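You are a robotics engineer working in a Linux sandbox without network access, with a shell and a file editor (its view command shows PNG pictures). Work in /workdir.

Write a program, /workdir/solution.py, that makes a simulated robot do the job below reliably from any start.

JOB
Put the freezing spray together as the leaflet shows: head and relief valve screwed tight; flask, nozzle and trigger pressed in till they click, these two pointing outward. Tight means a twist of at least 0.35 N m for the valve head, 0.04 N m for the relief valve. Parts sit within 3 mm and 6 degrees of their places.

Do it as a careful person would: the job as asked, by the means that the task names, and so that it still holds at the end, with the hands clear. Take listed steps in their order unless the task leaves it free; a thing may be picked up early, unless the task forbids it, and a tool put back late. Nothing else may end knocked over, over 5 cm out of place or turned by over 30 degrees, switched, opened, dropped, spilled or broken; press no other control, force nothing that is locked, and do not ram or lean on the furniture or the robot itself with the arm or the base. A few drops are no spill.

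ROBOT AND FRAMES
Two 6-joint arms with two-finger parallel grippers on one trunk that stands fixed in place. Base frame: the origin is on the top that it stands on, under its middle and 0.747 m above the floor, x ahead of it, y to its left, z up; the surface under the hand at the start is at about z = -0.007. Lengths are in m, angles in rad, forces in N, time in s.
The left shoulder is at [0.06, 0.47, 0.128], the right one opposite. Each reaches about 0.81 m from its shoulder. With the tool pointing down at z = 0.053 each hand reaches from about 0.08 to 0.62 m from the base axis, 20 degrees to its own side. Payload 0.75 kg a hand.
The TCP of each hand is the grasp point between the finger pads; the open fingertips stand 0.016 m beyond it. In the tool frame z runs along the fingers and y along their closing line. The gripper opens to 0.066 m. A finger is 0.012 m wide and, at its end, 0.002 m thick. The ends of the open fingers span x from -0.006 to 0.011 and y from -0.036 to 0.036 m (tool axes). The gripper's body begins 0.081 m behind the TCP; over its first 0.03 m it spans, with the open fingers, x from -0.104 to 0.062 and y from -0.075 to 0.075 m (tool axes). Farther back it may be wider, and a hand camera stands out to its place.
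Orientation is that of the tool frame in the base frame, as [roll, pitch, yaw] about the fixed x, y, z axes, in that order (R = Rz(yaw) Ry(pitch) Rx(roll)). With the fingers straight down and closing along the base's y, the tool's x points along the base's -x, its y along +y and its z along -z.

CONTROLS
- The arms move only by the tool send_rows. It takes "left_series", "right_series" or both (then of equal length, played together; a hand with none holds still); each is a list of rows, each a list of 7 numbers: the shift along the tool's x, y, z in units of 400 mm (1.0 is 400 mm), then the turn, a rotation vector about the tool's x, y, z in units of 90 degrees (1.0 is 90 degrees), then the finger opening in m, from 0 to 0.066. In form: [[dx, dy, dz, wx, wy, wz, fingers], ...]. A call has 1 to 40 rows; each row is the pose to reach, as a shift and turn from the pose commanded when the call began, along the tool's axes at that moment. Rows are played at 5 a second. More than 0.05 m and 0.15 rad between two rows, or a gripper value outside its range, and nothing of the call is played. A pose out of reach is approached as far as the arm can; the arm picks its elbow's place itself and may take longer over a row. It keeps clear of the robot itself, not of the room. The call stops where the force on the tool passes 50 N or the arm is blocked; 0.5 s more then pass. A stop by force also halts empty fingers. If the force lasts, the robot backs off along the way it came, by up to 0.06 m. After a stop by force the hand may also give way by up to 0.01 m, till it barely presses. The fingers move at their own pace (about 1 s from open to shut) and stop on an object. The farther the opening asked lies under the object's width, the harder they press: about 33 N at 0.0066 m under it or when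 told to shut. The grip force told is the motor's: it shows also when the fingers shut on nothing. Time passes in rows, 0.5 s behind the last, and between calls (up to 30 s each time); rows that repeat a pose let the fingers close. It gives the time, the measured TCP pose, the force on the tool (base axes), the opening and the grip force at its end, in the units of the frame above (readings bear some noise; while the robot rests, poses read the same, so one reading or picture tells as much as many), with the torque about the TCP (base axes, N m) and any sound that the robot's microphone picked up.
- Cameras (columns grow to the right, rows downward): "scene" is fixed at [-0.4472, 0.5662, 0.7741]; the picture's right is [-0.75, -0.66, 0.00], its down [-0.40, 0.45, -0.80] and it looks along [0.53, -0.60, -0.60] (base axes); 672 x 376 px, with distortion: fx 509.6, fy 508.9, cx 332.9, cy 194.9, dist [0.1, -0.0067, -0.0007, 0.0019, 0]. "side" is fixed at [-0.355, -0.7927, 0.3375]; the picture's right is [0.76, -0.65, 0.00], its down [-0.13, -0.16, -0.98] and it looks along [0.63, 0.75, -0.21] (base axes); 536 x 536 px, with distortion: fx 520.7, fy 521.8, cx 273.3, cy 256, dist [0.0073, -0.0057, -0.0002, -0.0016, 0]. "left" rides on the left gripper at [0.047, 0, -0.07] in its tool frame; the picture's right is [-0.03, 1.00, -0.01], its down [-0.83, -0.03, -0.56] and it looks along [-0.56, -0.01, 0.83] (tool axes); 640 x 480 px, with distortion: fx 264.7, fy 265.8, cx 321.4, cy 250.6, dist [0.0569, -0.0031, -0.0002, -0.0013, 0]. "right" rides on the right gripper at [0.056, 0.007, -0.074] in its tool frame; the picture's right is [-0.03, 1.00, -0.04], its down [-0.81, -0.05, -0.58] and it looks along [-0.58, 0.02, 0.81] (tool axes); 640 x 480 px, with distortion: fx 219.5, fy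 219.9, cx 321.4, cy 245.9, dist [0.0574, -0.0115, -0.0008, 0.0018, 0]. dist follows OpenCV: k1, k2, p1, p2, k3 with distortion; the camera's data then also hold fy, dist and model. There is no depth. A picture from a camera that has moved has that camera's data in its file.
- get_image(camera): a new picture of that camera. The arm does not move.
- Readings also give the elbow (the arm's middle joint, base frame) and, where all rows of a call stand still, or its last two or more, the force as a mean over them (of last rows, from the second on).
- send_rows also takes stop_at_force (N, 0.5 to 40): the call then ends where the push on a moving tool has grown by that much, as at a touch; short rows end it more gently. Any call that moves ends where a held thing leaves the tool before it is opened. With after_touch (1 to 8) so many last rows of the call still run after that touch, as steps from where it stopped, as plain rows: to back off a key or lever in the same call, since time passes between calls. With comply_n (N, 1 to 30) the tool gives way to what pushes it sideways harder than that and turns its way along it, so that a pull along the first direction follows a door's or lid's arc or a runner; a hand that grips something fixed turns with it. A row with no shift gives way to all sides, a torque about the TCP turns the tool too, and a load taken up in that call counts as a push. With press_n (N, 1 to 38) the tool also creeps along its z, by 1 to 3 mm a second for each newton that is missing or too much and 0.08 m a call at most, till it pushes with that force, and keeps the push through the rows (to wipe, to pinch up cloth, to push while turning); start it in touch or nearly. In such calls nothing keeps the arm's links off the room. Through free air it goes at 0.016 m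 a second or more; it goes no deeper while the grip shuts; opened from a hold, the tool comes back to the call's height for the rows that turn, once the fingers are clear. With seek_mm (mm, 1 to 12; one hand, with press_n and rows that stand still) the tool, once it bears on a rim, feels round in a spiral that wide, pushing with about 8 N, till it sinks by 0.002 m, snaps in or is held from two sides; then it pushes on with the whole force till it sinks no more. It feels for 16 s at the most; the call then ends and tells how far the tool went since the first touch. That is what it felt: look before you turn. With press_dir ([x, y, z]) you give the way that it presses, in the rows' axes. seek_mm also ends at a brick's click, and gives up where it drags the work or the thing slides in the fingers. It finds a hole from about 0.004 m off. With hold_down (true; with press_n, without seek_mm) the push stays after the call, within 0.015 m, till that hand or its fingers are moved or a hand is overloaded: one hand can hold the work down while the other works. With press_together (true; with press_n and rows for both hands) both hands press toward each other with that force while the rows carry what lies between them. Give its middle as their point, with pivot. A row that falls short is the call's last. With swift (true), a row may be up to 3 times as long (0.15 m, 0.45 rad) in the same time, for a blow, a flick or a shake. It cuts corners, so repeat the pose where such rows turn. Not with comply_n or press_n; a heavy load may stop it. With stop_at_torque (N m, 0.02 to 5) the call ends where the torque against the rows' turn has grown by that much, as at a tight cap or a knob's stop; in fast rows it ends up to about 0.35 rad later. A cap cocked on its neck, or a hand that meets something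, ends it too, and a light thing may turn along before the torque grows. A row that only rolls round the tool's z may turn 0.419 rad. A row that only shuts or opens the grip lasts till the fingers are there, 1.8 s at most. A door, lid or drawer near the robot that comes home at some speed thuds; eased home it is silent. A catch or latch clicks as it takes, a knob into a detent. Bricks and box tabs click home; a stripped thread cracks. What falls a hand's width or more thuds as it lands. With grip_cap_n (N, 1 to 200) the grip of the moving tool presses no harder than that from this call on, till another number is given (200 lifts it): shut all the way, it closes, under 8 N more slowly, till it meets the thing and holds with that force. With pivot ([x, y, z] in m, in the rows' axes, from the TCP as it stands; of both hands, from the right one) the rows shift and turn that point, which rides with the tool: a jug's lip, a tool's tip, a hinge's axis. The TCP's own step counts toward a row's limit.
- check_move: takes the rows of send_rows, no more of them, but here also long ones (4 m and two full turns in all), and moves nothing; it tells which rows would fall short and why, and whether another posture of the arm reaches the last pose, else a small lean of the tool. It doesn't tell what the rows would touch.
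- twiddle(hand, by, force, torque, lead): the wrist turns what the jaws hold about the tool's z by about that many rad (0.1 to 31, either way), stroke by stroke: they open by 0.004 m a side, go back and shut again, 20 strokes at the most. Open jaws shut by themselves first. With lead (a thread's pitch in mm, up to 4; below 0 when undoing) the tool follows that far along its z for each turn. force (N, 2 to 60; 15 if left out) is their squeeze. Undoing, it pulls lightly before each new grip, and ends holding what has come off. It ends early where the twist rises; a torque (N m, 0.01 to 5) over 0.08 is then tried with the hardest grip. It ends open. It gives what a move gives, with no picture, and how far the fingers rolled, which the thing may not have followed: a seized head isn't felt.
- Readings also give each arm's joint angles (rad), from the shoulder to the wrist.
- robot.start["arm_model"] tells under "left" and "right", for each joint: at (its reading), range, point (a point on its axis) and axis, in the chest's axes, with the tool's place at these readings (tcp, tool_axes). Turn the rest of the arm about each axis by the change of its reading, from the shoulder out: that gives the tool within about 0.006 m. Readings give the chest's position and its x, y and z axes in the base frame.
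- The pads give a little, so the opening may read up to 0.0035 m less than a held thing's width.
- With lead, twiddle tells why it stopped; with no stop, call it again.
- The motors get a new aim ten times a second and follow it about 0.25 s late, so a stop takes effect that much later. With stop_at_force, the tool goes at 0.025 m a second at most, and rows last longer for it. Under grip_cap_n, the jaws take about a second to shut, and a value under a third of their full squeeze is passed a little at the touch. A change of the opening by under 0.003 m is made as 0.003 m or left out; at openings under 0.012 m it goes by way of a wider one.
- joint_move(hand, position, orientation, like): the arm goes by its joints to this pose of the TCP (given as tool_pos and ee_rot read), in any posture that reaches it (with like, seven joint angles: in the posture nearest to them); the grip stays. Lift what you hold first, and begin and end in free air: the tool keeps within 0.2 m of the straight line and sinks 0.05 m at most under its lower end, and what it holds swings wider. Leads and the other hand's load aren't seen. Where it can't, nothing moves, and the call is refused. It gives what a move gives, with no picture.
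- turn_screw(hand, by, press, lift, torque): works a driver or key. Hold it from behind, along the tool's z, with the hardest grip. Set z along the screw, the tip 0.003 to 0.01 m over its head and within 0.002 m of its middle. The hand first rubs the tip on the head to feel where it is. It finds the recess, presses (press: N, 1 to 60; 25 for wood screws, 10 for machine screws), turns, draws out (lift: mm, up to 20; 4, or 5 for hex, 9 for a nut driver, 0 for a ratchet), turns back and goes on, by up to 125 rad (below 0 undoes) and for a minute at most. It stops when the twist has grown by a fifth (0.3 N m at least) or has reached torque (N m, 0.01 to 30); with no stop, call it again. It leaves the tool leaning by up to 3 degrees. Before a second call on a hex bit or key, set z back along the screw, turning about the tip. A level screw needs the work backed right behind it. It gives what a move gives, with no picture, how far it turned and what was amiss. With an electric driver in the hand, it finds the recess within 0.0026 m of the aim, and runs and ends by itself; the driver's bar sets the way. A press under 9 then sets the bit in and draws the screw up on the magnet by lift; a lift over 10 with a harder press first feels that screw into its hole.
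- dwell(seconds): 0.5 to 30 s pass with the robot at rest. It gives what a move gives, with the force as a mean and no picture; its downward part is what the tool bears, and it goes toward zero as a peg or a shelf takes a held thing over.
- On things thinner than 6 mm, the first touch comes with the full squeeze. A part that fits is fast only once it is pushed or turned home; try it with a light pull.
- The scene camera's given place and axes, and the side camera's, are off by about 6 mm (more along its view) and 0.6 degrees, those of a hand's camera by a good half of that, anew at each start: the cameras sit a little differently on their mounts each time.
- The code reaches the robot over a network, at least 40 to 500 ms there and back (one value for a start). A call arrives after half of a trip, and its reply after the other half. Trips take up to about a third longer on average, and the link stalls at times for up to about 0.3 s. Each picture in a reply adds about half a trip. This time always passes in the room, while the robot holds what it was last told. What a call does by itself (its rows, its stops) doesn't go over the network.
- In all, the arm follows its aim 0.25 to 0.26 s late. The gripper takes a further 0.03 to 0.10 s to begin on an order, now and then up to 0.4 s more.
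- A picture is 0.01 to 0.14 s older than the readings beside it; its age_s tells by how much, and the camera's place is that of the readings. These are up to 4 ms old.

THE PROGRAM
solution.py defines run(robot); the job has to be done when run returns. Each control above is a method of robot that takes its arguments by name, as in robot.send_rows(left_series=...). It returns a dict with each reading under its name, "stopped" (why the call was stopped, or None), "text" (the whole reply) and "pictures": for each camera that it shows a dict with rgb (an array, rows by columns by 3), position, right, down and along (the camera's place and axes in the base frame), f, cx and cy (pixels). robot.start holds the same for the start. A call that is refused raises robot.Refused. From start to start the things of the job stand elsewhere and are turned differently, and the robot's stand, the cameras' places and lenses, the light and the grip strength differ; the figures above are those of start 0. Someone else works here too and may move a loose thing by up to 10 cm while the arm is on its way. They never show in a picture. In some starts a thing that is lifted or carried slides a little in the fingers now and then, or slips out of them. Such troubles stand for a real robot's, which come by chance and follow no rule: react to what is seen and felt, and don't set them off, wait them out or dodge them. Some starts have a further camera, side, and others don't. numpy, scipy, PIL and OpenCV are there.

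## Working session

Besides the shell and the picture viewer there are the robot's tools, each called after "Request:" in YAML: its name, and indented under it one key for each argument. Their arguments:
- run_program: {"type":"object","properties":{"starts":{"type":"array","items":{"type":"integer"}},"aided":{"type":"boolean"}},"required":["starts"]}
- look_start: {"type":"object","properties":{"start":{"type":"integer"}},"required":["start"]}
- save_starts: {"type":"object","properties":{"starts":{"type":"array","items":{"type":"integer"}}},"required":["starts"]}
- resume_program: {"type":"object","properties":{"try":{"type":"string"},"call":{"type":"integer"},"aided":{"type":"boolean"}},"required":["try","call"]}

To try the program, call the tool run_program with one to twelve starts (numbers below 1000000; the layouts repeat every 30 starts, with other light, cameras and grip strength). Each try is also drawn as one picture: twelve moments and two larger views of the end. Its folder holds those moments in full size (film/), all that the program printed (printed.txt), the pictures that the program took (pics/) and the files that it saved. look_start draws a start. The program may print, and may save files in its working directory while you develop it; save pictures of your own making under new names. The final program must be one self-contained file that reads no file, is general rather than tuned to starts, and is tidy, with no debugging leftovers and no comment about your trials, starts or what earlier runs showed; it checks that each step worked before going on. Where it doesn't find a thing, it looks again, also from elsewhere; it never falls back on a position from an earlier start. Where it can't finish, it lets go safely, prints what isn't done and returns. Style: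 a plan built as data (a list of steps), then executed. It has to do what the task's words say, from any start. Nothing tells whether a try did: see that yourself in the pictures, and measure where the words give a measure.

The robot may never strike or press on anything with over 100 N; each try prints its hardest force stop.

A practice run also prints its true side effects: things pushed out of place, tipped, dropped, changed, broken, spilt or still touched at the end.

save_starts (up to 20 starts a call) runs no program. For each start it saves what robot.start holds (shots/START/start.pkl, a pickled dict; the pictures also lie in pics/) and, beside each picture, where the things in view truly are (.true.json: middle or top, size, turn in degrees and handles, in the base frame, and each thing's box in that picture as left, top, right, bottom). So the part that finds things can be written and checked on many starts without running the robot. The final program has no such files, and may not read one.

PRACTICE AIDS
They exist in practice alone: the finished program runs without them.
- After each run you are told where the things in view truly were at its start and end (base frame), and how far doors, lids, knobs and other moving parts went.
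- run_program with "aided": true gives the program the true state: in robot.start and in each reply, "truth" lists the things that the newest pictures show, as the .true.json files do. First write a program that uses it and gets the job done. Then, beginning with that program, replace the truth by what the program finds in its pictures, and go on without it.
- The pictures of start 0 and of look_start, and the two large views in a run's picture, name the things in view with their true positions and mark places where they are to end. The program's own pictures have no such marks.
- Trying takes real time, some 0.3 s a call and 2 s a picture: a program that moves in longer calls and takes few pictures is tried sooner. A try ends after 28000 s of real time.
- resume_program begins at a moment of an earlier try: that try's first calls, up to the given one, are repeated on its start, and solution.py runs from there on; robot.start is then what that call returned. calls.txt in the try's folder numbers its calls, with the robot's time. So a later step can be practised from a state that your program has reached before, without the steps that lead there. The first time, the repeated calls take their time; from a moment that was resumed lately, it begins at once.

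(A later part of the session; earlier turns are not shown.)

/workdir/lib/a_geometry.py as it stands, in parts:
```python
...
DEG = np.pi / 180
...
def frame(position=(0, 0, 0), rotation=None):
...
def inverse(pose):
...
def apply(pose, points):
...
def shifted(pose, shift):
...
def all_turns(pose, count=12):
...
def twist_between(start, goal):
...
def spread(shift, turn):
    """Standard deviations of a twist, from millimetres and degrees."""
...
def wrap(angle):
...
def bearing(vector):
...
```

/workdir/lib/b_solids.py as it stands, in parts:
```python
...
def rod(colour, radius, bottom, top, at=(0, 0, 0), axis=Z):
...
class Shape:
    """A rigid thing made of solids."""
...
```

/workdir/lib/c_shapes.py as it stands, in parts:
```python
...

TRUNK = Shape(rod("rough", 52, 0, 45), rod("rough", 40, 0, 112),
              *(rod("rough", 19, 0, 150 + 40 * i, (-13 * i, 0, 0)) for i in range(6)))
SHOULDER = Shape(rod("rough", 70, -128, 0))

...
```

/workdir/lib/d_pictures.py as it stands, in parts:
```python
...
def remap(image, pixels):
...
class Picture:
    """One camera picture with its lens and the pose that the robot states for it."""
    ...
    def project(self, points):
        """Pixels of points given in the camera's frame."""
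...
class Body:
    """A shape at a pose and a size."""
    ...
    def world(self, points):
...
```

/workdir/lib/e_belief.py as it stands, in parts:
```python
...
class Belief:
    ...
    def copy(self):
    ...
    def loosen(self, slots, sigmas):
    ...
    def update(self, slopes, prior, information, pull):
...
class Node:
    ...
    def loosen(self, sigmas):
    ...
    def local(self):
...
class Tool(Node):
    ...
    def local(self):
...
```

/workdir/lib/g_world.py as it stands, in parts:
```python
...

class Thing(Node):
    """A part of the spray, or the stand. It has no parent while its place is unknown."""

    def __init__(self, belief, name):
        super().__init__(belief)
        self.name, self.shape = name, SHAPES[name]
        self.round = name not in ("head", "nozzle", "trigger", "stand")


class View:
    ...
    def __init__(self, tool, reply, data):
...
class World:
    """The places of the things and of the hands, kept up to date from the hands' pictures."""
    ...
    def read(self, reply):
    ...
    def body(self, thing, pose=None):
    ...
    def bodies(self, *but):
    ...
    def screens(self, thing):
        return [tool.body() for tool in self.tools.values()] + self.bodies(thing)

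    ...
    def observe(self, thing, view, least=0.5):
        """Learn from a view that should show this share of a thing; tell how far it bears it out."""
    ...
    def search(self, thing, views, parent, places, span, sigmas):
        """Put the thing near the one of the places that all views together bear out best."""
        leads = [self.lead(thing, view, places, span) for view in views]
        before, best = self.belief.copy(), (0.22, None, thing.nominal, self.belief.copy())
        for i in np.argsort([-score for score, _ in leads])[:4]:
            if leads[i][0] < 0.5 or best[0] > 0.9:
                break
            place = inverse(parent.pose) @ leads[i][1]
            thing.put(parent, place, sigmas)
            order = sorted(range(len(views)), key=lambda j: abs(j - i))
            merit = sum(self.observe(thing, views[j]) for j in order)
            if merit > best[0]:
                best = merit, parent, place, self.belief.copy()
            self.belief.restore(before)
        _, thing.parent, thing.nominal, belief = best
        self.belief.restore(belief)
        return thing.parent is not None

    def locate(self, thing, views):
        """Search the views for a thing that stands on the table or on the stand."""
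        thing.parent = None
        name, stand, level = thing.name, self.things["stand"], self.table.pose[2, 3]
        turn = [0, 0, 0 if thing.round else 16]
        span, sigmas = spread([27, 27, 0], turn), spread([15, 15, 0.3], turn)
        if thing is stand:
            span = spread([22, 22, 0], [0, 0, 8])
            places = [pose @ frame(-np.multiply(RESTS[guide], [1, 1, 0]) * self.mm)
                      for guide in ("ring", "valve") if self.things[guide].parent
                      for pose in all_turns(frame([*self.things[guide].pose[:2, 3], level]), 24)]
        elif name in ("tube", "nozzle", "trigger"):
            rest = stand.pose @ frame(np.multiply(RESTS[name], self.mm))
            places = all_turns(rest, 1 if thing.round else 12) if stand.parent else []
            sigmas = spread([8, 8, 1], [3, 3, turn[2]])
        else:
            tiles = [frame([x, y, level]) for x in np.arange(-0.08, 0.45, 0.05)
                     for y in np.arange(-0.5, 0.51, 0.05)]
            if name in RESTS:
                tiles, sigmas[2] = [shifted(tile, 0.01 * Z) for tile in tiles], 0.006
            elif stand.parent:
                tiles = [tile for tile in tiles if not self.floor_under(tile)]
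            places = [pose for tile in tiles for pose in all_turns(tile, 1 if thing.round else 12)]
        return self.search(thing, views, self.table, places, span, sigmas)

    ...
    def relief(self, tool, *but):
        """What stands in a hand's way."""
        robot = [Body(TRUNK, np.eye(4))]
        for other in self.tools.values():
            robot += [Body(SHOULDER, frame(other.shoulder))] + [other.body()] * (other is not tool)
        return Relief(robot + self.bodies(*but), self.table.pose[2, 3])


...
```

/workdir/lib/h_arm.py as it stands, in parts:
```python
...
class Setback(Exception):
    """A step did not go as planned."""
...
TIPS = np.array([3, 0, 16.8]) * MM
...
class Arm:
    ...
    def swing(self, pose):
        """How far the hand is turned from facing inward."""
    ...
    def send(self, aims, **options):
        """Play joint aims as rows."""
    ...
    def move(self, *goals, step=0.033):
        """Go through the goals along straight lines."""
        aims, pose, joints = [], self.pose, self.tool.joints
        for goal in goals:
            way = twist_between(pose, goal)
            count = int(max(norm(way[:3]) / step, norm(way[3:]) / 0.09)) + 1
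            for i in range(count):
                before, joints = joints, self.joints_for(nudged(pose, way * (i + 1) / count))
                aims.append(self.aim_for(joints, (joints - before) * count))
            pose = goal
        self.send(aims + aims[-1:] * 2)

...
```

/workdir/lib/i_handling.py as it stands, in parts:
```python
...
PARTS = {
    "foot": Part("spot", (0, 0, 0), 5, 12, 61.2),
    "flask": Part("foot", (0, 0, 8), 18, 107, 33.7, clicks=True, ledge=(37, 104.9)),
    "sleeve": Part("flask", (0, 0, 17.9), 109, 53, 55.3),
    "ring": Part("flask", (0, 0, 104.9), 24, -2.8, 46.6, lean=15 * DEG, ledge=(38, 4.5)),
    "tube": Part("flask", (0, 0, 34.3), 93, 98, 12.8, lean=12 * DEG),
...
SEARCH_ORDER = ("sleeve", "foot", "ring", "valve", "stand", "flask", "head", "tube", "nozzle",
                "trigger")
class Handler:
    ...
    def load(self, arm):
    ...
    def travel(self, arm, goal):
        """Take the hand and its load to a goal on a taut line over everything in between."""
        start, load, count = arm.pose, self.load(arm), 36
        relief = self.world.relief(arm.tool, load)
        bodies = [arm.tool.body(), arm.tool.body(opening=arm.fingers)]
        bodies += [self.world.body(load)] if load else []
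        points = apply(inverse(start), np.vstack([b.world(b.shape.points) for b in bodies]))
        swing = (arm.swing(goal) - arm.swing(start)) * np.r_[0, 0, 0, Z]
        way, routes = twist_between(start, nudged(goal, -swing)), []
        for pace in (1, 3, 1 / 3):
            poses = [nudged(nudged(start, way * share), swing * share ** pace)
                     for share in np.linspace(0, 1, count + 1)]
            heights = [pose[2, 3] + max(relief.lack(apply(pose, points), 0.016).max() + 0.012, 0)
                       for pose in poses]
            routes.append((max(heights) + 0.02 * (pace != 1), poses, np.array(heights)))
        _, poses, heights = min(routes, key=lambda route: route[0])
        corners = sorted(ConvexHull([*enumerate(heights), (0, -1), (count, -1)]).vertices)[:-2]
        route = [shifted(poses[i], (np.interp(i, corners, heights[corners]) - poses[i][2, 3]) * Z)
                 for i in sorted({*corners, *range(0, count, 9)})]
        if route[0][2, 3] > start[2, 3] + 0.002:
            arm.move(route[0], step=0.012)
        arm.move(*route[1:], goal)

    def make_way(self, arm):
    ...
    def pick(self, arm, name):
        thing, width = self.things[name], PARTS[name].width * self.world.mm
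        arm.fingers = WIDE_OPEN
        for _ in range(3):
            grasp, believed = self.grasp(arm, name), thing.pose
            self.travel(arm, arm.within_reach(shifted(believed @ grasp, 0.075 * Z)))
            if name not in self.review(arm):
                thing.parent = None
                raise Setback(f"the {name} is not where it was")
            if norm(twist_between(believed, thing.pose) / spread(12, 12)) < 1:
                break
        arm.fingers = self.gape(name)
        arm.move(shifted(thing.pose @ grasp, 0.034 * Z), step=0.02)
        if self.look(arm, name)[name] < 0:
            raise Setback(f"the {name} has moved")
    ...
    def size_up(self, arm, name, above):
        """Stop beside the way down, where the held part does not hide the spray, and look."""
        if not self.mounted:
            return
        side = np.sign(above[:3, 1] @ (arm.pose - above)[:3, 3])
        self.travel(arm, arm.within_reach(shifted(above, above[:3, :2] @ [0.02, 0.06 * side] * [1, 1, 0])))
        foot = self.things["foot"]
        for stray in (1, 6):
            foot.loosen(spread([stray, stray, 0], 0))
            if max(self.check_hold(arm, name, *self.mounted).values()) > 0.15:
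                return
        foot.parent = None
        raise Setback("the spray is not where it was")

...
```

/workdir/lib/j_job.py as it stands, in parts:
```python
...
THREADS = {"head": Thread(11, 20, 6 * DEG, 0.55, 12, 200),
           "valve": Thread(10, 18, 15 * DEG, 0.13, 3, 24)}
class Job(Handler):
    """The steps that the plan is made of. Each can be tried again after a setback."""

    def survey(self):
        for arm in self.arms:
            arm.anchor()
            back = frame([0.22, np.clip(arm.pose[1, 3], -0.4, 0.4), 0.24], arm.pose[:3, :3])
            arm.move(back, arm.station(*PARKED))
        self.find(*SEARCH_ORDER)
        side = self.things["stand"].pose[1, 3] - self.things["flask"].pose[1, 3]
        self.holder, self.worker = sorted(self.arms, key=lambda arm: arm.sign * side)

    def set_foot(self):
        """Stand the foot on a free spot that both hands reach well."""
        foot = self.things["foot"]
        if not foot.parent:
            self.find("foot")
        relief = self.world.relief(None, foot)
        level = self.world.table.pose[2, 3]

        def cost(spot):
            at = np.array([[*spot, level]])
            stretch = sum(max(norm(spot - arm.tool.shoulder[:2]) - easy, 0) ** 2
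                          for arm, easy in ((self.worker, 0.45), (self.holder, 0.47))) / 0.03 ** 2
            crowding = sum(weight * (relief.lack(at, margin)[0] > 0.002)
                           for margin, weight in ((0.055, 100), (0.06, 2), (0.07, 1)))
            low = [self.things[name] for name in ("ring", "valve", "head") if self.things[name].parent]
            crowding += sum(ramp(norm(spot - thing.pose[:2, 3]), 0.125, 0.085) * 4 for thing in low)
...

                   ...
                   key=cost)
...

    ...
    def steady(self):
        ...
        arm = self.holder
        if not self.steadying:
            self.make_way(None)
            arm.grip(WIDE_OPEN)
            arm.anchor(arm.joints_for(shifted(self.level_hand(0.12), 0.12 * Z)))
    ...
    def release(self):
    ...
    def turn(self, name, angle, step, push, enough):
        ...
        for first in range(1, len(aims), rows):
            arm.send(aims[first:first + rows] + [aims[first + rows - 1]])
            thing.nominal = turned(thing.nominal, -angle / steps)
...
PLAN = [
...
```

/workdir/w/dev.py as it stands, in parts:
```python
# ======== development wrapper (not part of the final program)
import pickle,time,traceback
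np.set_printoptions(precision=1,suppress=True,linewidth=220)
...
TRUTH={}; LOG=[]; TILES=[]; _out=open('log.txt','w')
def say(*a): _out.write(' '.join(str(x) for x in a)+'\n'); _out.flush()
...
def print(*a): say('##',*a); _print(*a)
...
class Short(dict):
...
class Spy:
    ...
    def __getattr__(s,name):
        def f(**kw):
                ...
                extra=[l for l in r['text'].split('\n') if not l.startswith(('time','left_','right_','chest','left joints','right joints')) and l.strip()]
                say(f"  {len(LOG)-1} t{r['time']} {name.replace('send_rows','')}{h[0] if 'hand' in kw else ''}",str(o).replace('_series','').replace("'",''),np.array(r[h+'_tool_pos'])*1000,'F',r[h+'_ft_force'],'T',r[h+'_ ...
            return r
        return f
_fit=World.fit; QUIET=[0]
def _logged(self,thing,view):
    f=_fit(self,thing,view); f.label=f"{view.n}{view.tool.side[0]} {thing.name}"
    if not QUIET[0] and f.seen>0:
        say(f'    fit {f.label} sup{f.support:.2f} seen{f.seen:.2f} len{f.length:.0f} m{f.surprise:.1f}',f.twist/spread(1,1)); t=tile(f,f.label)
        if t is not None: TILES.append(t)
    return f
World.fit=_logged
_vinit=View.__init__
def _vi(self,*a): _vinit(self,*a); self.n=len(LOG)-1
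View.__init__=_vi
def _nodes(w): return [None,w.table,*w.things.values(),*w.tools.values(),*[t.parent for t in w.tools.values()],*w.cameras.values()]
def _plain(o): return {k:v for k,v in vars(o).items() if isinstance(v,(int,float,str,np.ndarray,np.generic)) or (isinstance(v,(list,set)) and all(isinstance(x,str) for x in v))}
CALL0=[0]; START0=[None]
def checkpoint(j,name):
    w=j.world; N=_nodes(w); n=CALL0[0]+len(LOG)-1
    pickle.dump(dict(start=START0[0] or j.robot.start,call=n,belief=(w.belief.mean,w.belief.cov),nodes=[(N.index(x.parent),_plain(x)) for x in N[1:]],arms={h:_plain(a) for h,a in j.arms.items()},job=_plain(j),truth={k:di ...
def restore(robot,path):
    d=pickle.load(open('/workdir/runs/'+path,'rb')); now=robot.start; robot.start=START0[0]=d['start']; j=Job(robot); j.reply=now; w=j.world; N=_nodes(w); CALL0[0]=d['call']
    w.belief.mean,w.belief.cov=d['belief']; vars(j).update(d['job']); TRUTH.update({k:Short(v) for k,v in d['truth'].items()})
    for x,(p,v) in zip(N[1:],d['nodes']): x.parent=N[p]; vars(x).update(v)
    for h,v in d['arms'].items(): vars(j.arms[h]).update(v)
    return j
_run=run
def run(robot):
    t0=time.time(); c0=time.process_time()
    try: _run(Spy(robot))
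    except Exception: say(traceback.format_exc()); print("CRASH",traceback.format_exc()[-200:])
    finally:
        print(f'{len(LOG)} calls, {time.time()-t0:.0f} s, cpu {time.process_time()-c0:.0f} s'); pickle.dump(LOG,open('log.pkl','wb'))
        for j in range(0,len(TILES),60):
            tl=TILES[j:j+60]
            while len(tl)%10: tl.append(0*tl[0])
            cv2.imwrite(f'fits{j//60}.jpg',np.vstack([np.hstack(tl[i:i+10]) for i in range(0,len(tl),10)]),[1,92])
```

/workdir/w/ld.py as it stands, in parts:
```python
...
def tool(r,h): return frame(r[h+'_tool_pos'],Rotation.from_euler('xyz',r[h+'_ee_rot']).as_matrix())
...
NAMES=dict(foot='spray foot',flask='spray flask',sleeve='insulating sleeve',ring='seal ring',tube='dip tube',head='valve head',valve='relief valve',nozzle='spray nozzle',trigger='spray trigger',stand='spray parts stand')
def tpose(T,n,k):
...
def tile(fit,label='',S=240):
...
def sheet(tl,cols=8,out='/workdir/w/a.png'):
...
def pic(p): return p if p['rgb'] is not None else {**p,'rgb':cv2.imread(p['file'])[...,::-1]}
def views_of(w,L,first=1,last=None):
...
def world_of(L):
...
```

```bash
            left = (thing.local - self.seat(name))[2, 3]
            advance = left if tight else left / max(thread.free + 4 - self.strokes[name], 1)
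            thing.nominal = shifted(thing.nominal, -advance * Z)
            if tight:
                arm.grip(self.gape(name), grip_cap_n=200)
                thing.loosen(spread([0.5, 0.5, 2], [1, 1, 0]))
                self.fasten(name)
                return
        raise Setback(f"the {name} does not come tight")

    def face(self):
        """Turn the whole spray by its head, so that the pegs stand clear of the holding hand."""
        arm, head, flask = self.worker, self.things["head"], self.things["flask"]
        for _ in range(4):
            self.travel(arm, arm.within_reach(self.hand_at(head.pose, 62, self.stroke_start())))
            believed = head.local
            if not self.world.search(head, [arm.view()], flask, all_turns(head.pose),
                                     spread([3, 3, 0], [0, 0, 16]), spread([2, 2, 1], [1, 1, 10])):
                head.put(flask, believed, spread(0.5, 0.5))
                raise Setback("the pegs do not show")
            self.things["foot"].loosen(spread([1.5, 1.5, 0], 0))
            self.fasten("head")
            angle = (bearing(head.pose[:3, 0]) - bearing(self.holder.pose[:3, 1])) % np.pi
            if abs(np.sin(angle)) < 0.4:
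                break
            if not self.holder.fingers:
                self.holder.bear(0)
                self.holder.grip(WIDE_OPEN)
            self.come_over("head", self.stroke_start())
            self.take_hold("head", self.stroke_start())
            self.turn("head", min(angle, 1.75), np.pi, 0, lambda: False)
            arm.grip(WIDE_OPEN)
        if self.holder.fingers:
            self.look(self.holder, *self.mounted)
            self.steady()

    def snug(self):
        """Make sure that pressing on the pegs has not loosened the head."""
        axis = self.things["head"].pose[:3, 0]
        yaw, thread = bearing(axis * np.sign(axis[0])), THREADS["head"]
        self.come_over("head", yaw)
        self.take_hold("head", yaw)
        tight = self.turn("head", 40 * DEG, 3 * DEG, thread.push,
                          lambda: self.twists[-1] > thread.tight)
        self.worker.grip(WIDE_OPEN)
        self.things["head"].loosen(spread(0, [0, 0, 4]))
        if not tight:
            raise Setback("the head does not come tight")

    def finish(self):
        self.park(self.worker)
        self.release()
        self.things["foot"].loosen(spread([1.5, 1.5, 0], 0))
        names = ("head", "valve", "trigger", "nozzle")
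        unseen = self.inspect(self.worker, *names)
        self.park(self.worker)
        amiss = [name for name in names if name in unseen or self.misplaced(name)]
        if amiss:
            raise Setback("not seen in place: " + ", ".join(amiss))

    def recover(self):
        """After a setback, see what the hands still hold and bring them up into free air."""
        for arm in self.arms:
            if arm is not self.steadying:
                arm.anchor()
                load = self.load(arm)
                if load and arm.tool.opening < min(PARTS[load.name].width * self.world.mm / 2, 0.004):
                    load.parent = None
                if not self.load(arm):
                    arm.grip(arm.tool.opening + 0.016, grip_cap_n=200)
                self.travel(arm, shifted(arm.pose, 0.01 * Z))

    def give_up(self):
        """Put back what is held, and take the hands away."""
        for arm in self.arms:
            load = self.load(arm)
            if load:
                goal = self.source @ inverse(load.local)
                self.travel(arm, shifted(goal, (0.11 if load.name == "tube" else 0.03) * Z))
                self.clicked = False
                self.sink(arm, goal)
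                arm.grip(self.gape(load.name))
                load.put(self.world.table, inverse(self.world.table.pose) @ load.pose, ROUGH)
        self.make_way(None)
        self.release()

    def __init__(self, robot):
        super().__init__(robot)
        self.holder, self.worker = self.arms
        self.strokes, self.twists = dict.fromkeys(THREADS, 0), []


PLAN = [
    ("find the parts", Job.survey),
    ("stand the foot where both hands reach it", Job.set_foot),
    ("press the flask into the foot", Job.mount, "flask"),
    ("slide the sleeve over the flask", Job.mount, "sleeve"),
    ("lay the seal ring round the neck", Job.mount, "ring"),
    ("hang the dip tube into the flask", Job.mount, "tube"),
    ("set the valve head on the neck", Job.mount, "head"),
    ("hold the spray steady", Job.steady),
    ("screw the valve head tight", Job.screw, "head"),
    ("turn the pegs clear of the holding hand", Job.face),
    ("screw the relief valve on tight", Job.screw, "valve"),
    ("press the trigger on, pointing outward", Job.mount, "trigger"),
    ("press the nozzle on, pointing outward", Job.mount, "nozzle"),
    ("check that the valve head is still tight", Job.snug),
    ("clear the hands and check the spray", Job.finish),
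]
TRIES = 4


def attempt(job, action, *arguments):
    """Carry out an action; tell what went wrong, if anything did."""
    try:
        action(job, *arguments)
    except Setback as setback:
        return str(setback)
    return None


def execute(job, plan):
    for number, (title, *step) in enumerate(plan):
        for _ in range(TRIES):
            trouble = attempt(job, *step)
            if not trouble:
                break
            print(f"Setback ({title}): {trouble}")
            attempt(job, Job.recover)
        else:
            attempt(job, Job.give_up)
            print("Not done: " + "; ".join(title for title, *_ in plan[number:]))
            return
    print("The spray is put together.")


def run(robot):
    execute(Job(robot), PLAN)
E
```

```text
(no output)
```

```bash
cd /workdir && cat > w/ed.py <<'E'
def ed(p,*pairs):
    p='/workdir/'+p; s=open(p).read()
    for a,b in zip(pairs[::2],pairs[1::2]):
        assert s.count(a)==1,(s.count(a),a)
        s=s.replace(a,b)
    open(p,'w').write(s)
def meth(p,name,new):
    """replace a whole method"""
    import re
    p='/workdir/'+p; s=open(p).read(); assert s.count(f'    def {name}(')==1,name
    i=s.index(f'    def {name}('); m=re.compile(r'\n\n+(?=    [d@#]|[^ \n])').search(s,i); j=m.start()+1 if m else len(s)
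    open(p,'w').write(s[:i]+new.strip('\n')+'\n'+s[j:] if new else s[:i]+s[j+1:])
E
python3 - <<'E'
exec(open('/workdir/w/ed.py').read())
ed('lib/g_world.py',
"(0.22, None, thing.nominal, self.belief.copy())","None",
'''            if leads[i][0] < 0.5 or best[0] > 0.9:''','''            if leads[i][0] < 0.5 or best[0] > 0.9:''',
"        before, best = self.belief.copy(), None\n","        before = self.belief.copy()\n        best = 0.22, thing.parent, thing.nominal, before\n",
"        return thing.parent is not None\n","        return belief is not before\n",
"        thing.parent = None\n        name, stand","        name, stand",
'''if self.things[guide].parent
                      for pose in all_turns(frame([*self.things[guide].pose[:2, 3], level]), 24)]
''','''if self.things[guide].parent is self.table
                      for pose in all_turns(frame([*self.things[guide].pose[:2, 3], level]), 24)]
            if stand.parent:
                places += [shifted(stand.pose, [x, y, 0])
                           for x, y in product(np.linspace(-0.08, 0.08, 5), repeat=2)]
''',
"        return [tool.body() for tool in self.tools.values()] + self.bodies(thing)","        return [TRUNK, *(tool.body() for tool in self.tools.values()), *self.bodies(thing)]",
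"robot = [Body(TRUNK, np.eye(4))]","robot = [TRUNK]",
"class Thing(Node):","TRUNK = Body(TRUNK_SHAPE, np.eye(4))\n\n\nclass Thing(Node):",
"Body(SHOULDER,","Body(SHOULDER_SHAPE,")
ed('lib/c_shapes.py','''TRUNK = Shape(rod("rough", 52, 0, 45), rod("rough", 40, 0, 112),
              *''','''TRUNK_SHAPE = Shape(rod("rough", 52, 0, 45), rod("rough", 40, 0, 112),
                    *''',"SHOULDER =","SHOULDER_SHAPE =")
ed('lib/h_arm.py',"/ 0.09))","/ 0.11))")
ed('lib/i_handling.py',"arm.move(*route[1:], goal)","arm.move(*route[1:])",
'"""Take the hand and its load to a goal on a taut line over everything in between."""','"""Take the hand and its load to a goal, or over it, on a taut line over everything."""',
"if name not in self.review(arm):","if not self.review(arm, name):",
"        foot.parent = None\n        raise Setback(\"the spray","        if not self.steadying:\n            foot.parent = None\n        raise Setback(\"the spray",
"        self.clicked = False\n\n    def call","        self.source = None\n        self.clicked = False\n\n    def call")
meth('lib/i_handling.py','review','''
    def review(self, arm, wanted):
        """Check what lies loose in sight, search for what has moved, and tell if one thing shows."""
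        view, seen = arm.view(), []
        for name in SEARCH_ORDER:
            thing = self.things[name]
            if thing.parent is self.world.table or name == wanted:
                thing.loosen(spread([1, 1, 0], [0, 0, 0 if thing.round else 1]))
                merit = self.world.observe(thing, view, 0.25 if name == wanted else 0.5)
                if merit > 0 or (merit < -0.15 or name == wanted) and self.locate([name], [view]):
                    seen.append(name)
        return wanted in seen
''')
meth('lib/j_job.py','__init__','')
ed('lib/j_job.py','''    def survey(self):''','''    def __init__(self, robot):
        super().__init__(robot)
        self.holder, self.worker = self.arms
        self.strokes = dict.fromkeys(THREADS, 0)
        self.twists = []

    def survey(self):''',"        relief = self.world.relief(None, foot)","        self.make_way(None)\n        relief = self.world.relief(None, foot)",
"arm.send(aims[first:first + rows] + [aims[first + rows - 1]])","arm.send(aims[first:first + rows])")
s=open('/workdir/lib/j_job.py').read().replace("self.release()\n\n\n\nPLAN","self.release()\n\n\nPLAN"); open('/workdir/lib/j_job.py','w').write(s)
s=open('/workdir/w/dev.py').read()
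a=s.index('_fit=World.fit'); b=s.index('_run=run')
s=s[:a]+'''_fit=World.fit; QUIET=[0]
def _logged(self,thing,view):
    f=_fit(self,thing,view)
    if f and not QUIET[0] and f.seen>.2 and f.length>30:
        label=f"{view.n}{view.tool.side[0]} {thing.name}"
        say(f'    fit {label} sup{f.support:.2f} seen{f.seen:.2f} len{f.length:.0f} m{f.surprise:.1f}',f.twist/spread(1,1))
        if f.support<.55 or f.surprise>4:
            t=tile(f,label)
            if t is not None: TILES.append(t)
    return f
World.fit=_logged
def _wrap(cls,name,before=None,after=None):
    g=getattr(cls,name)
    def f(*a,**k):
        if before: before(*a,**k)
        r=g(*a,**k)
        if after: after(r,*a,**k)
        return r
    setattr(cls,name,f)
def _q(v): QUIET[0]=v
_wrap(World,'search',lambda *a:_q(1),lambda r,w,t,V,*a:(_q(0),say('search',t.name,len(V),r,t.pose[:3,3]*1000,f'{bearing(t.pose[:3,0])/DEG:.0f}',TRUTH.get(NAMES[t.name]))))
_wrap(View,'__init__',after=lambda r,v,*a:setattr(v,'n',len(LOG)-1))
_wrap(Handler,'sink',after=lambda r,j,a,g:say('sink left',f'{r*1000:.1f}',j.clicked))
_wrap(Handler,'pick',after=lambda r,j,a,n:say('in hand',n,f'swing {a.swing(a.pose)/DEG:.0f}',(j.world.body(j.things[n],j.things[n].local).world(PARTS[n].tips*Z)-TIPS)*1000,j.things[n].local[:2,2]/DEG,f'op {a.tool.opening*1000-PARTS[n].width*j.world.scale:.1f}'))
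_wrap(Job,'turn',lambda j,*a:setattr(j,'_n',len(j.twists)),lambda r,j,n,*a:say('turn',n,j.strokes[n],' '.join(f'{t*100:.0f}' for t in j.twists[j._n:])))
def rel(n):
    """true pose of a part on its carrier"""
    try:
        k=TRUTH['spray parts stand']['size'][0]/.22; L=inverse(tpose(PARTS[n].on))@tpose(n)
        return f"{n}{L[:3,3]*1000-np.array(PARTS[n].seat)*k}y{wrap(bearing(L[:3,0])-bearing(PARTS[n].seat))/DEG:.0f}t{TRUTH[NAMES[n]].get('tilt',0)}"
    except KeyError: return ''
def _nodes(j): w=j.world; return [None,w.table,j.spot,*w.things.values(),*w.tools.values(),*[t.parent for t in w.tools.values()],*w.cameras.values()]
def _plain(o): return {k:v for k,v in vars(o).items() if isinstance(v,(int,float,str,np.ndarray,np.generic)) or k in('mounted','strokes','twists')}
CALL0=[0]; START0=[None]
def checkpoint(j,name):
    w=j.world; N=_nodes(j); n=CALL0[0]+len(LOG)-1; A=[None,*j.arms]
    pickle.dump(dict(call=n,belief=(w.belief.mean,w.belief.cov),nodes=[(N.index(x.parent),_plain(x)) for x in N[1:]],arms=[_plain(a) for a in j.arms],job=_plain(j),roles={k:A.index(getattr(j,k)) for k in('holder','worker','steadying')},truth={k:dict(v) for k,v in TRUTH.items()},reply={k:v for k,v in j.reply.items() if k!='pictures'}),open(f'ck_{name}.pkl','wb'))
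    if not os.path.exists('start.pkl'): pickle.dump(START0[0] or j.robot.start,open('start.pkl','wb'))
    return n
def restore(robot,run,step):
    d=pickle.load(open(f'/workdir/runs/{run}/ck_{step}.pkl','rb')); robot.start=START0[0]=pickle.load(open(f'/workdir/runs/{run}/start.pkl','rb')); j=Job(robot); j.reply=d['reply']; w=j.world; N=_nodes(j); CALL0[0]=d['call']
    w.belief.mean,w.belief.cov=d['belief']; vars(j).update(d['job']); TRUTH.update({k:Short(v) for k,v in d['truth'].items()})
    for x,(p,v) in zip(N[1:],d['nodes']): x.parent=N[p]; vars(x).update(v)
    for a,v in zip(j.arms,d['arms']): vars(a).update(v)
    for k,i in d['roles'].items(): setattr(j,k,[None,*j.arms][i])
    return j
_attempt=attempt; T0=time.time()
def attempt(job,action,*a):
    i=next((i for i,s in enumerate(PLAN) if s[1:]==(action,*a)),None)
    if os.path.exists('/workdir/STOP') or os.path.exists('STOP'): raise RuntimeError('stopped by hand')
    n=checkpoint(job,i) if i is not None and not os.path.exists(f'ck_{i}.pkl') else CALL0[0]+len(LOG)-1
    say(f'== {i} {action.__name__}',*a,f'call {n} real {time.time()-T0:.0f} k {job.world.scale:.3f}')
    r=_attempt(job,action,*a)
    if TRUTH and i is not None and i>1: say('true',*[rel(n) for n in(a or job.mounted[1:]*(i>12))])
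    return r
'''+s[b:]
s=s.replace('import pickle,time,traceback','import os,pickle,time,traceback\ncv2.setNumThreads(1)')
s=s.replace("say(f\"  {len(LOG)-1} t{r['time']}","say(f\"  {CALL0[0]+len(LOG)-1} t{r['time']}")
open('/workdir/w/dev.py','w').write(s)
E
grep -h "^-16" runs/029_start0/log.txt | head -4; w/build.sh; cat > w/t5.py <<'E'
exec(open('/workdir/w/ld.py').read())
cv2.setNumThreads(1)
class R: pass
for d in sys.argv[1:]:
    L,T,k=load(d); R.start=dict(L[0],pictures={c:pic(p) for c,p in L[0]['pictures'].items()}); j=Job(R); w=j.world; V=views_of(w,L); V=[v for h in w.tools for v in [v for v in V if v.tool.side==h][:4]]
    t0=time.time(); j.locate(SEARCH_ORDER,V)
    print(d[-3:],f'{time.time()-t0:.0f}s k{w.scale/k:.3f}',*[n[:3]+str(np.round(twist_between(tpose(T,n,k),t.pose)/spread(1,1))[[0,1,2,5][:4-t.round]].astype(int) if t.parent else '-NONE') for n,t in w.things.items()])
E
export OMP_NUM_THREADS=1 OPENBLAS_NUM_THREADS=1; python3 w/t5.py runs/030_start12{0,1,2,3} > /tmp/a & python3 w/t5.py runs/030_start12{4,7,8,9} > /tmp/b; wait; cat /tmp/a /tmp/b
```

```text
-16 0.4 None -0.18
-16 0.3 None -0.14
-16 0.2 None -0.11
-16 0.15 None -0.08
1911 solution.py
120 39s k0.994 foo[ 6 -1  2] fla[3 0 2] sle[ 1 -1  2] rin[7 0 2] tub[8 0 2] hea[ 4 -1  2  1] val[9 0 2] noz[ 9 -1  2  1] tri[9 0 1 1] sta[8 0 2 1]
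121 41s k0.995 foo[-1 -3 -3] fla[-1 -3 -3] sle[-1 -3 -3] rin[ 1 -3 -2] tub[ 1 -2 -3] hea[-1 -3 -3  1] val[ 1 -3 -3] noz[ 0 -3 -3  0] tri[ 0 -5 -4  1] sta[ 0 -3 -3  0]
122 40s k1.002 foo[ 7  1 -5] fla[ 7  0 -5] sle[ 7  2 -5] rin[ 7  1 -3] tub[ 8  2 -5] hea[ 8  1 -5  0] val[ 8  1 -4] noz[ 7  1 -5  0] tri[ 8  1 -5  0] sta[ 7  2 -5  0]
123 41s k0.989 foo-NONE fla-NONE sle[-5 18  2] rin[15 16  3] tub[12 13  2] hea[-7 24  2  1] val[11 15  2] noz[10 15  2 -2] tri[11 12  1 -2] sta[12 15  2 -2]
124 40s k0.992 foo[ 6  2 -2] fla[ 4  2 -2] sle-NONE rin[ 6  1 -1] tub[ 6  2 -3] hea[ 5  0 -2  1] val[ 6  0 -2] noz[ 5  0 -2  0] tri[ 6 -1 -3  0] sta[ 7  0 -2  0]
127 40s k0.994 foo[ 2  3 -2] fla[ 0  4 -2] sle[-2  3 -2] rin[ 3  3 -1] tub[ 3  2 -2] hea[-1  2 -2 -1] val[ 4  3 -1] noz[ 5  3 -3  0] tri[ 5  2  0 -1] sta[ 3  2 -2  0]
128 35s k0.993 foo[ 1  3 -2] fla[ 0  3 -2] sle[ 0  2 -2] rin[ 1  5 -1] tub[ 4  2 -1] hea[ 0  1 -2  1] val[ 1  5 -2] noz[ 2  4 -2  0] tri[ 2  4 -2  0] sta[ 2  4 -2  0]
129 39s k0.998 foo[6 1 0] fla[6 2 0] sle[7 3 0] rin[6 0 0] tub[ 7  2 -1] hea[7 2 0 0] val[ 6 -1  0] noz[ 6 -1 -1  0] tri[ 7 -1 -1  0] sta[ 7 -1  0  0]
```

```bash
cd /workdir && wc -l lib/* && cat > w/t7.py <<'E'
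exec(open('/workdir/w/ld.py').read())
cv2.setNumThreads(1); tl=[]
_f=World.fit
def F(s,t,v):
    f=_f(s,t,v)
    if f and f.seen>.5: print(t.name,v.n,f'{f.support:.2f} {f.seen:.2f} {f.surprise:.1f}',f.twist/spread(1,1)); tl.append(tile(f,f'{v.n}{t.name}',200))
    return f
World.fit=F
class R: pass
for d in sys.argv[2:]:
    L,T,k=load(d); R.start=dict(L[0],pictures={c:pic(p) for c,p in L[0]['pictures'].items()}); j=Job(R); w=j.world; V=views_of(w,L,1,60); V=[v for h in w.tools for v in [v for v in V if v.tool.side==h][:4]]
    print([w.belief.mean[c.slots]/spread(1,1) for c in w.cameras.values()])
    j.locate(SEARCH_ORDER[:int(sys.argv[1])],V)
sheet(tl,8)
E
python3 w/t7.py 2 runs/030_start12{3,4}
```

```text
   98 lib/a_geometry.py
  157 lib/b_solids.py
   69 lib/c_shapes.py
  140 lib/d_pictures.py
  175 lib/e_belief.py
  102 lib/f_fitting.py
  219 lib/g_world.py
  146 lib/h_arm.py
  361 lib/i_handling.py
  338 lib/j_job.py
 1805 total
[array([-5.45,  0.13,  7.15, -0.12, -0.01, -0.29]), array([-0.05,  3.21,  3.81,  0.07, -0.09,  0.21])]
sleeve 7 0.75 1.00 2.0 [ 4.43 -5.11 -5.02 -2.75 -3.03  0.26]
foot 9 0.55 1.00 3.9 [ -0.83  -7.67 -12.21   1.07   0.06  -0.49]
foot 7 0.18 1.00 2.3 [-8.05 -1.98 -0.66  0.15  0.08 -2.98]
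foot 11 0.64 1.00 5.5 [12.69 -8.46  5.66  0.3  -1.05 -5.77]
foot 13 0.58 0.54 1.3 [ 0.72  0.17  2.33  0.46 -0.03  0.16]
foot 11 0.55 1.00 1.6 [-2.78  6.77 -6.68  0.34  0.04  0.07]
foot 9 0.50 1.00 5.6 [-13.02   9.17  -0.67   0.86  -0.4   -6.99]
foot 13 0.54 0.56 3.8 [  7.42 -10.28   2.22   0.54  -0.28  -3.16]
foot 7 0.16 1.00 5.8 [-9.87 16.59 -4.85  1.13 -0.08 -1.56]
foot 35 0.90 1.00 1.4 [-18.92   9.36  12.63   1.07   2.01   0.43]
foot 13 0.54 0.55 4.3 [35.65 42.69 -3.79  1.19 -0.25  1.98]
foot 11 0.55 1.00 4.2 [-3.63  7.4  -1.2   0.63 -0.2   1.81]
foot 9 0.28 1.00 4.3 [-6.26  6.03 -0.95  0.57 -0.39 -5.46]
foot 7 0.08 1.00 2.1 [-3.16 -5.92  0.7  -0.13  0.17 -0.01]
foot 13 0.53 0.55 1.4 [-1.39 -0.23 -5.3   0.81 -0.13 -0.14]
foot 11 0.55 1.00 3.8 [-7.32  9.65 -0.83  0.58 -0.36 -3.97]
foot 9 0.47 1.00 4.8 [-6.86  3.99 -2.53  0.79 -0.15 -1.7 ]
foot 7 0.19 1.00 2.0 [-5.59 -0.39 -0.53  0.14  0.05 -0.87]
foot 35 0.90 1.00 3.0 [-52.4  -20.27  -8.49   0.22   2.26   2.28]
[array([-3.71, -0.56,  2.5 , -0.11,  0.01, -0.14]), array([-1.27,  0.57, -1.92,  0.03, -0.12,  0.12])]
sleeve 7 0.66 1.00 2.4 [ 1.46 -2.2  -7.44  3.13 -1.54 -0.29]
sleeve 9 0.48 1.00 1.4 [-3.47 -1.42 -4.22  0.1   0.03  0.52]
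sleeve 11 0.45 1.00 1.8 [-7.5  -0.35 -6.5  -0.24 -0.2   0.95]
sleeve 11 0.45 1.00 3.4 [ 11.78   9.03 -26.09   4.97   4.39   1.82]
sleeve 9 0.45 1.00 1.7 [ 26.62   2.4  -14.31   1.32  -2.23   0.5 ]
sleeve 7 0.66 1.00 2.3 [26.72 11.17 -7.47  3.36 -1.82  1.01]
foot 11 0.93 1.00 1.7 [ 0.3  11.44  2.34  1.7  -2.15 -0.97]
foot 9 0.91 1.00 1.4 [ 4.01  0.85  0.1   0.16 -0.31  1.53]
foot 13 0.88 1.00 0.8 [-0.63 -0.11  1.84  0.15 -0.1   0.3 ]
foot 33 0.86 1.00 0.6 [-8.14  3.15 -6.22 -0.41  0.04  0.8 ]
foot 35 0.90 1.00 0.8 [ 0.84 -1.85  1.48 -0.06 -0.05  0.37]
```

View /workdir/w/a.png

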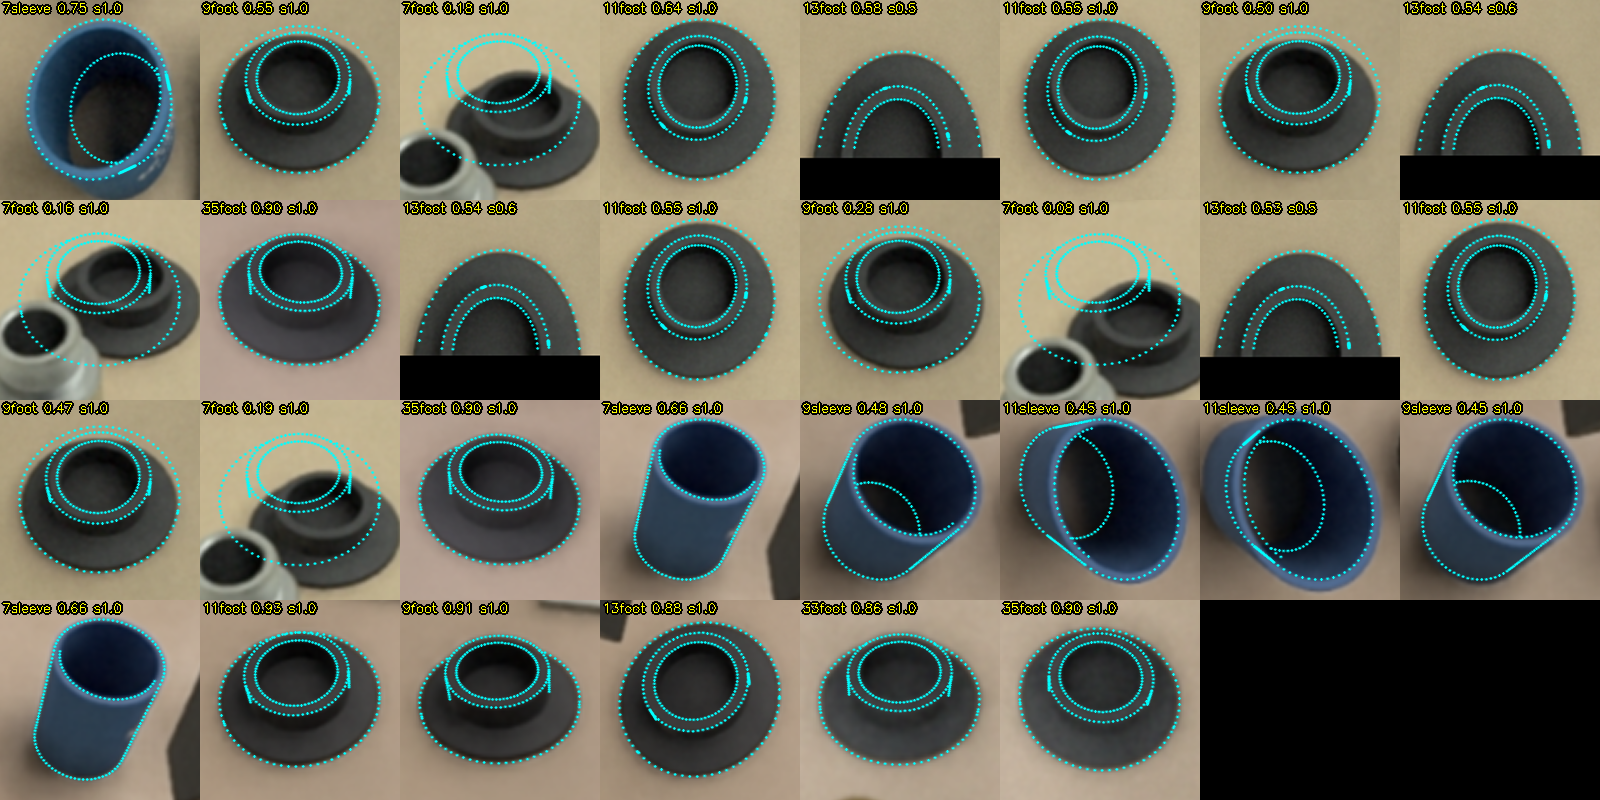

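```bash
cd /workdir && cat > w/t6.py <<'E'
exec(open('/workdir/w/ld.py').read())
R=[]
for d in sorted(glob.glob('runs/030*')):
    L,T,k=load(d)
    if len(L)<10: continue
    w=world_of(L); V=views_of(w,L); o=[]
    for h in w.tools:
        v=[v for v in V if v.tool.side==h][2]; p=Picture(pic(L[0]['pictures'][h])); t=w.tools[h]
        b=t.body(np.eye(4)); pts=np.vstack([.7*s.points+.3*s.points.mean(0) for s in b.shape.solids if s.colour=='black'])
        px=p.project(apply(inverse(w.cameras[t].local),b.world(pts))); c=remap(p.rgb,px[:,None])[:,0]; c=c[c.sum(1)<np.percentile(c.sum(1),70)].mean(0)
        c2=remap(v.picture.rgb,px[:,None])[:,0]; c2=c2[c2.sum(1)<np.percentile(c2.sum(1),70)].mean(0)
        tb=np.median(v.picture.rgb[:200,220:420].reshape(-1,3),0); ch=lambda c:np.log(c[[0,2]]/c[1])
        print(d[-3:],h[0],'finger',c.round(),ch(c),ch(c2),'table',tb.round(),ch(tb),'->',ch(tb)-ch(c))
E
python3 w/t6.py
```

```text
120 l finger [27. 25. 24.] [ 0.07 -0.04] [ 0.09 -0.07] table [113.  98.  91.] [ 0.14 -0.08] -> [ 0.07 -0.04]
120 r finger [27. 25. 23.] [ 0.09 -0.08] [ 0.1  -0.09] table [108.  90.  79.] [ 0.18 -0.13] -> [ 0.1  -0.04]
121 l finger [32. 32. 30.] [ 0.02 -0.06] [ 0.04 -0.11] table [150. 139. 118.] [ 0.08 -0.16] -> [ 0.06 -0.11]
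121 r finger [35. 32. 26.] [ 0.09 -0.22] [ 0.1  -0.23] table [169. 150. 111.] [ 0.12 -0.3 ] -> [ 0.03 -0.08]
122 l finger [24. 23. 21.] [ 0.01 -0.09] [ 0.04 -0.14] table [135. 122. 102.] [ 0.11 -0.18] -> [ 0.09 -0.09]
122 r finger [25. 23. 22.] [ 0.12 -0.05] [ 0.13 -0.08] table [180. 152. 126.] [ 0.17 -0.19] -> [ 0.05 -0.14]
123 l finger [26. 26. 22.] [-0.   -0.18] [ 0.04 -0.23] table [172. 155. 116.] [ 0.1  -0.29] -> [ 0.1  -0.11]
123 r finger [34. 32. 31.] [ 0.07 -0.02] [ 0.07 -0.04] table [173. 155. 141.] [ 0.11 -0.09] -> [ 0.05 -0.07]
124 l finger [32. 30. 27.] [ 0.04 -0.11] [ 0.06 -0.16] table [133. 113.  93.] [ 0.16 -0.19] -> [ 0.12 -0.09]
124 r finger [32. 32. 29.] [ 0.01 -0.1 ] [ 0.01 -0.11] table [186. 172. 151.] [ 0.08 -0.13] -> [ 0.07 -0.03]
127 l finger [23. 19. 17.] [ 0.16 -0.12] [ 0.12 -0.1 ] table [165. 145. 120.] [ 0.13 -0.19] -> [-0.03 -0.06]
127 r finger [23. 21. 17.] [ 0.1  -0.17] [ 0.12 -0.19] table [126. 114.  89.] [ 0.1  -0.24] -> [-0.01 -0.08]
128 l finger [25. 24. 21.] [ 0.03 -0.13] [ 0.05 -0.13] table [160. 142. 110.] [ 0.12 -0.25] -> [ 0.08 -0.12]
128 r finger [32. 30. 26.] [ 0.07 -0.16] [ 0.06 -0.15] table [182. 158. 116.] [ 0.14 -0.31] -> [ 0.08 -0.15]
129 l finger [22. 22. 20.] [ 0.02 -0.07] [ 0.05 -0.1 ] table [104.  92.  81.] [ 0.12 -0.13] -> [ 0.1  -0.06]
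129 r finger [23. 20. 17.] [ 0.14 -0.16] [ 0.14 -0.17] table [129. 109.  87.] [ 0.16 -0.23] -> [ 0.03 -0.07]
```

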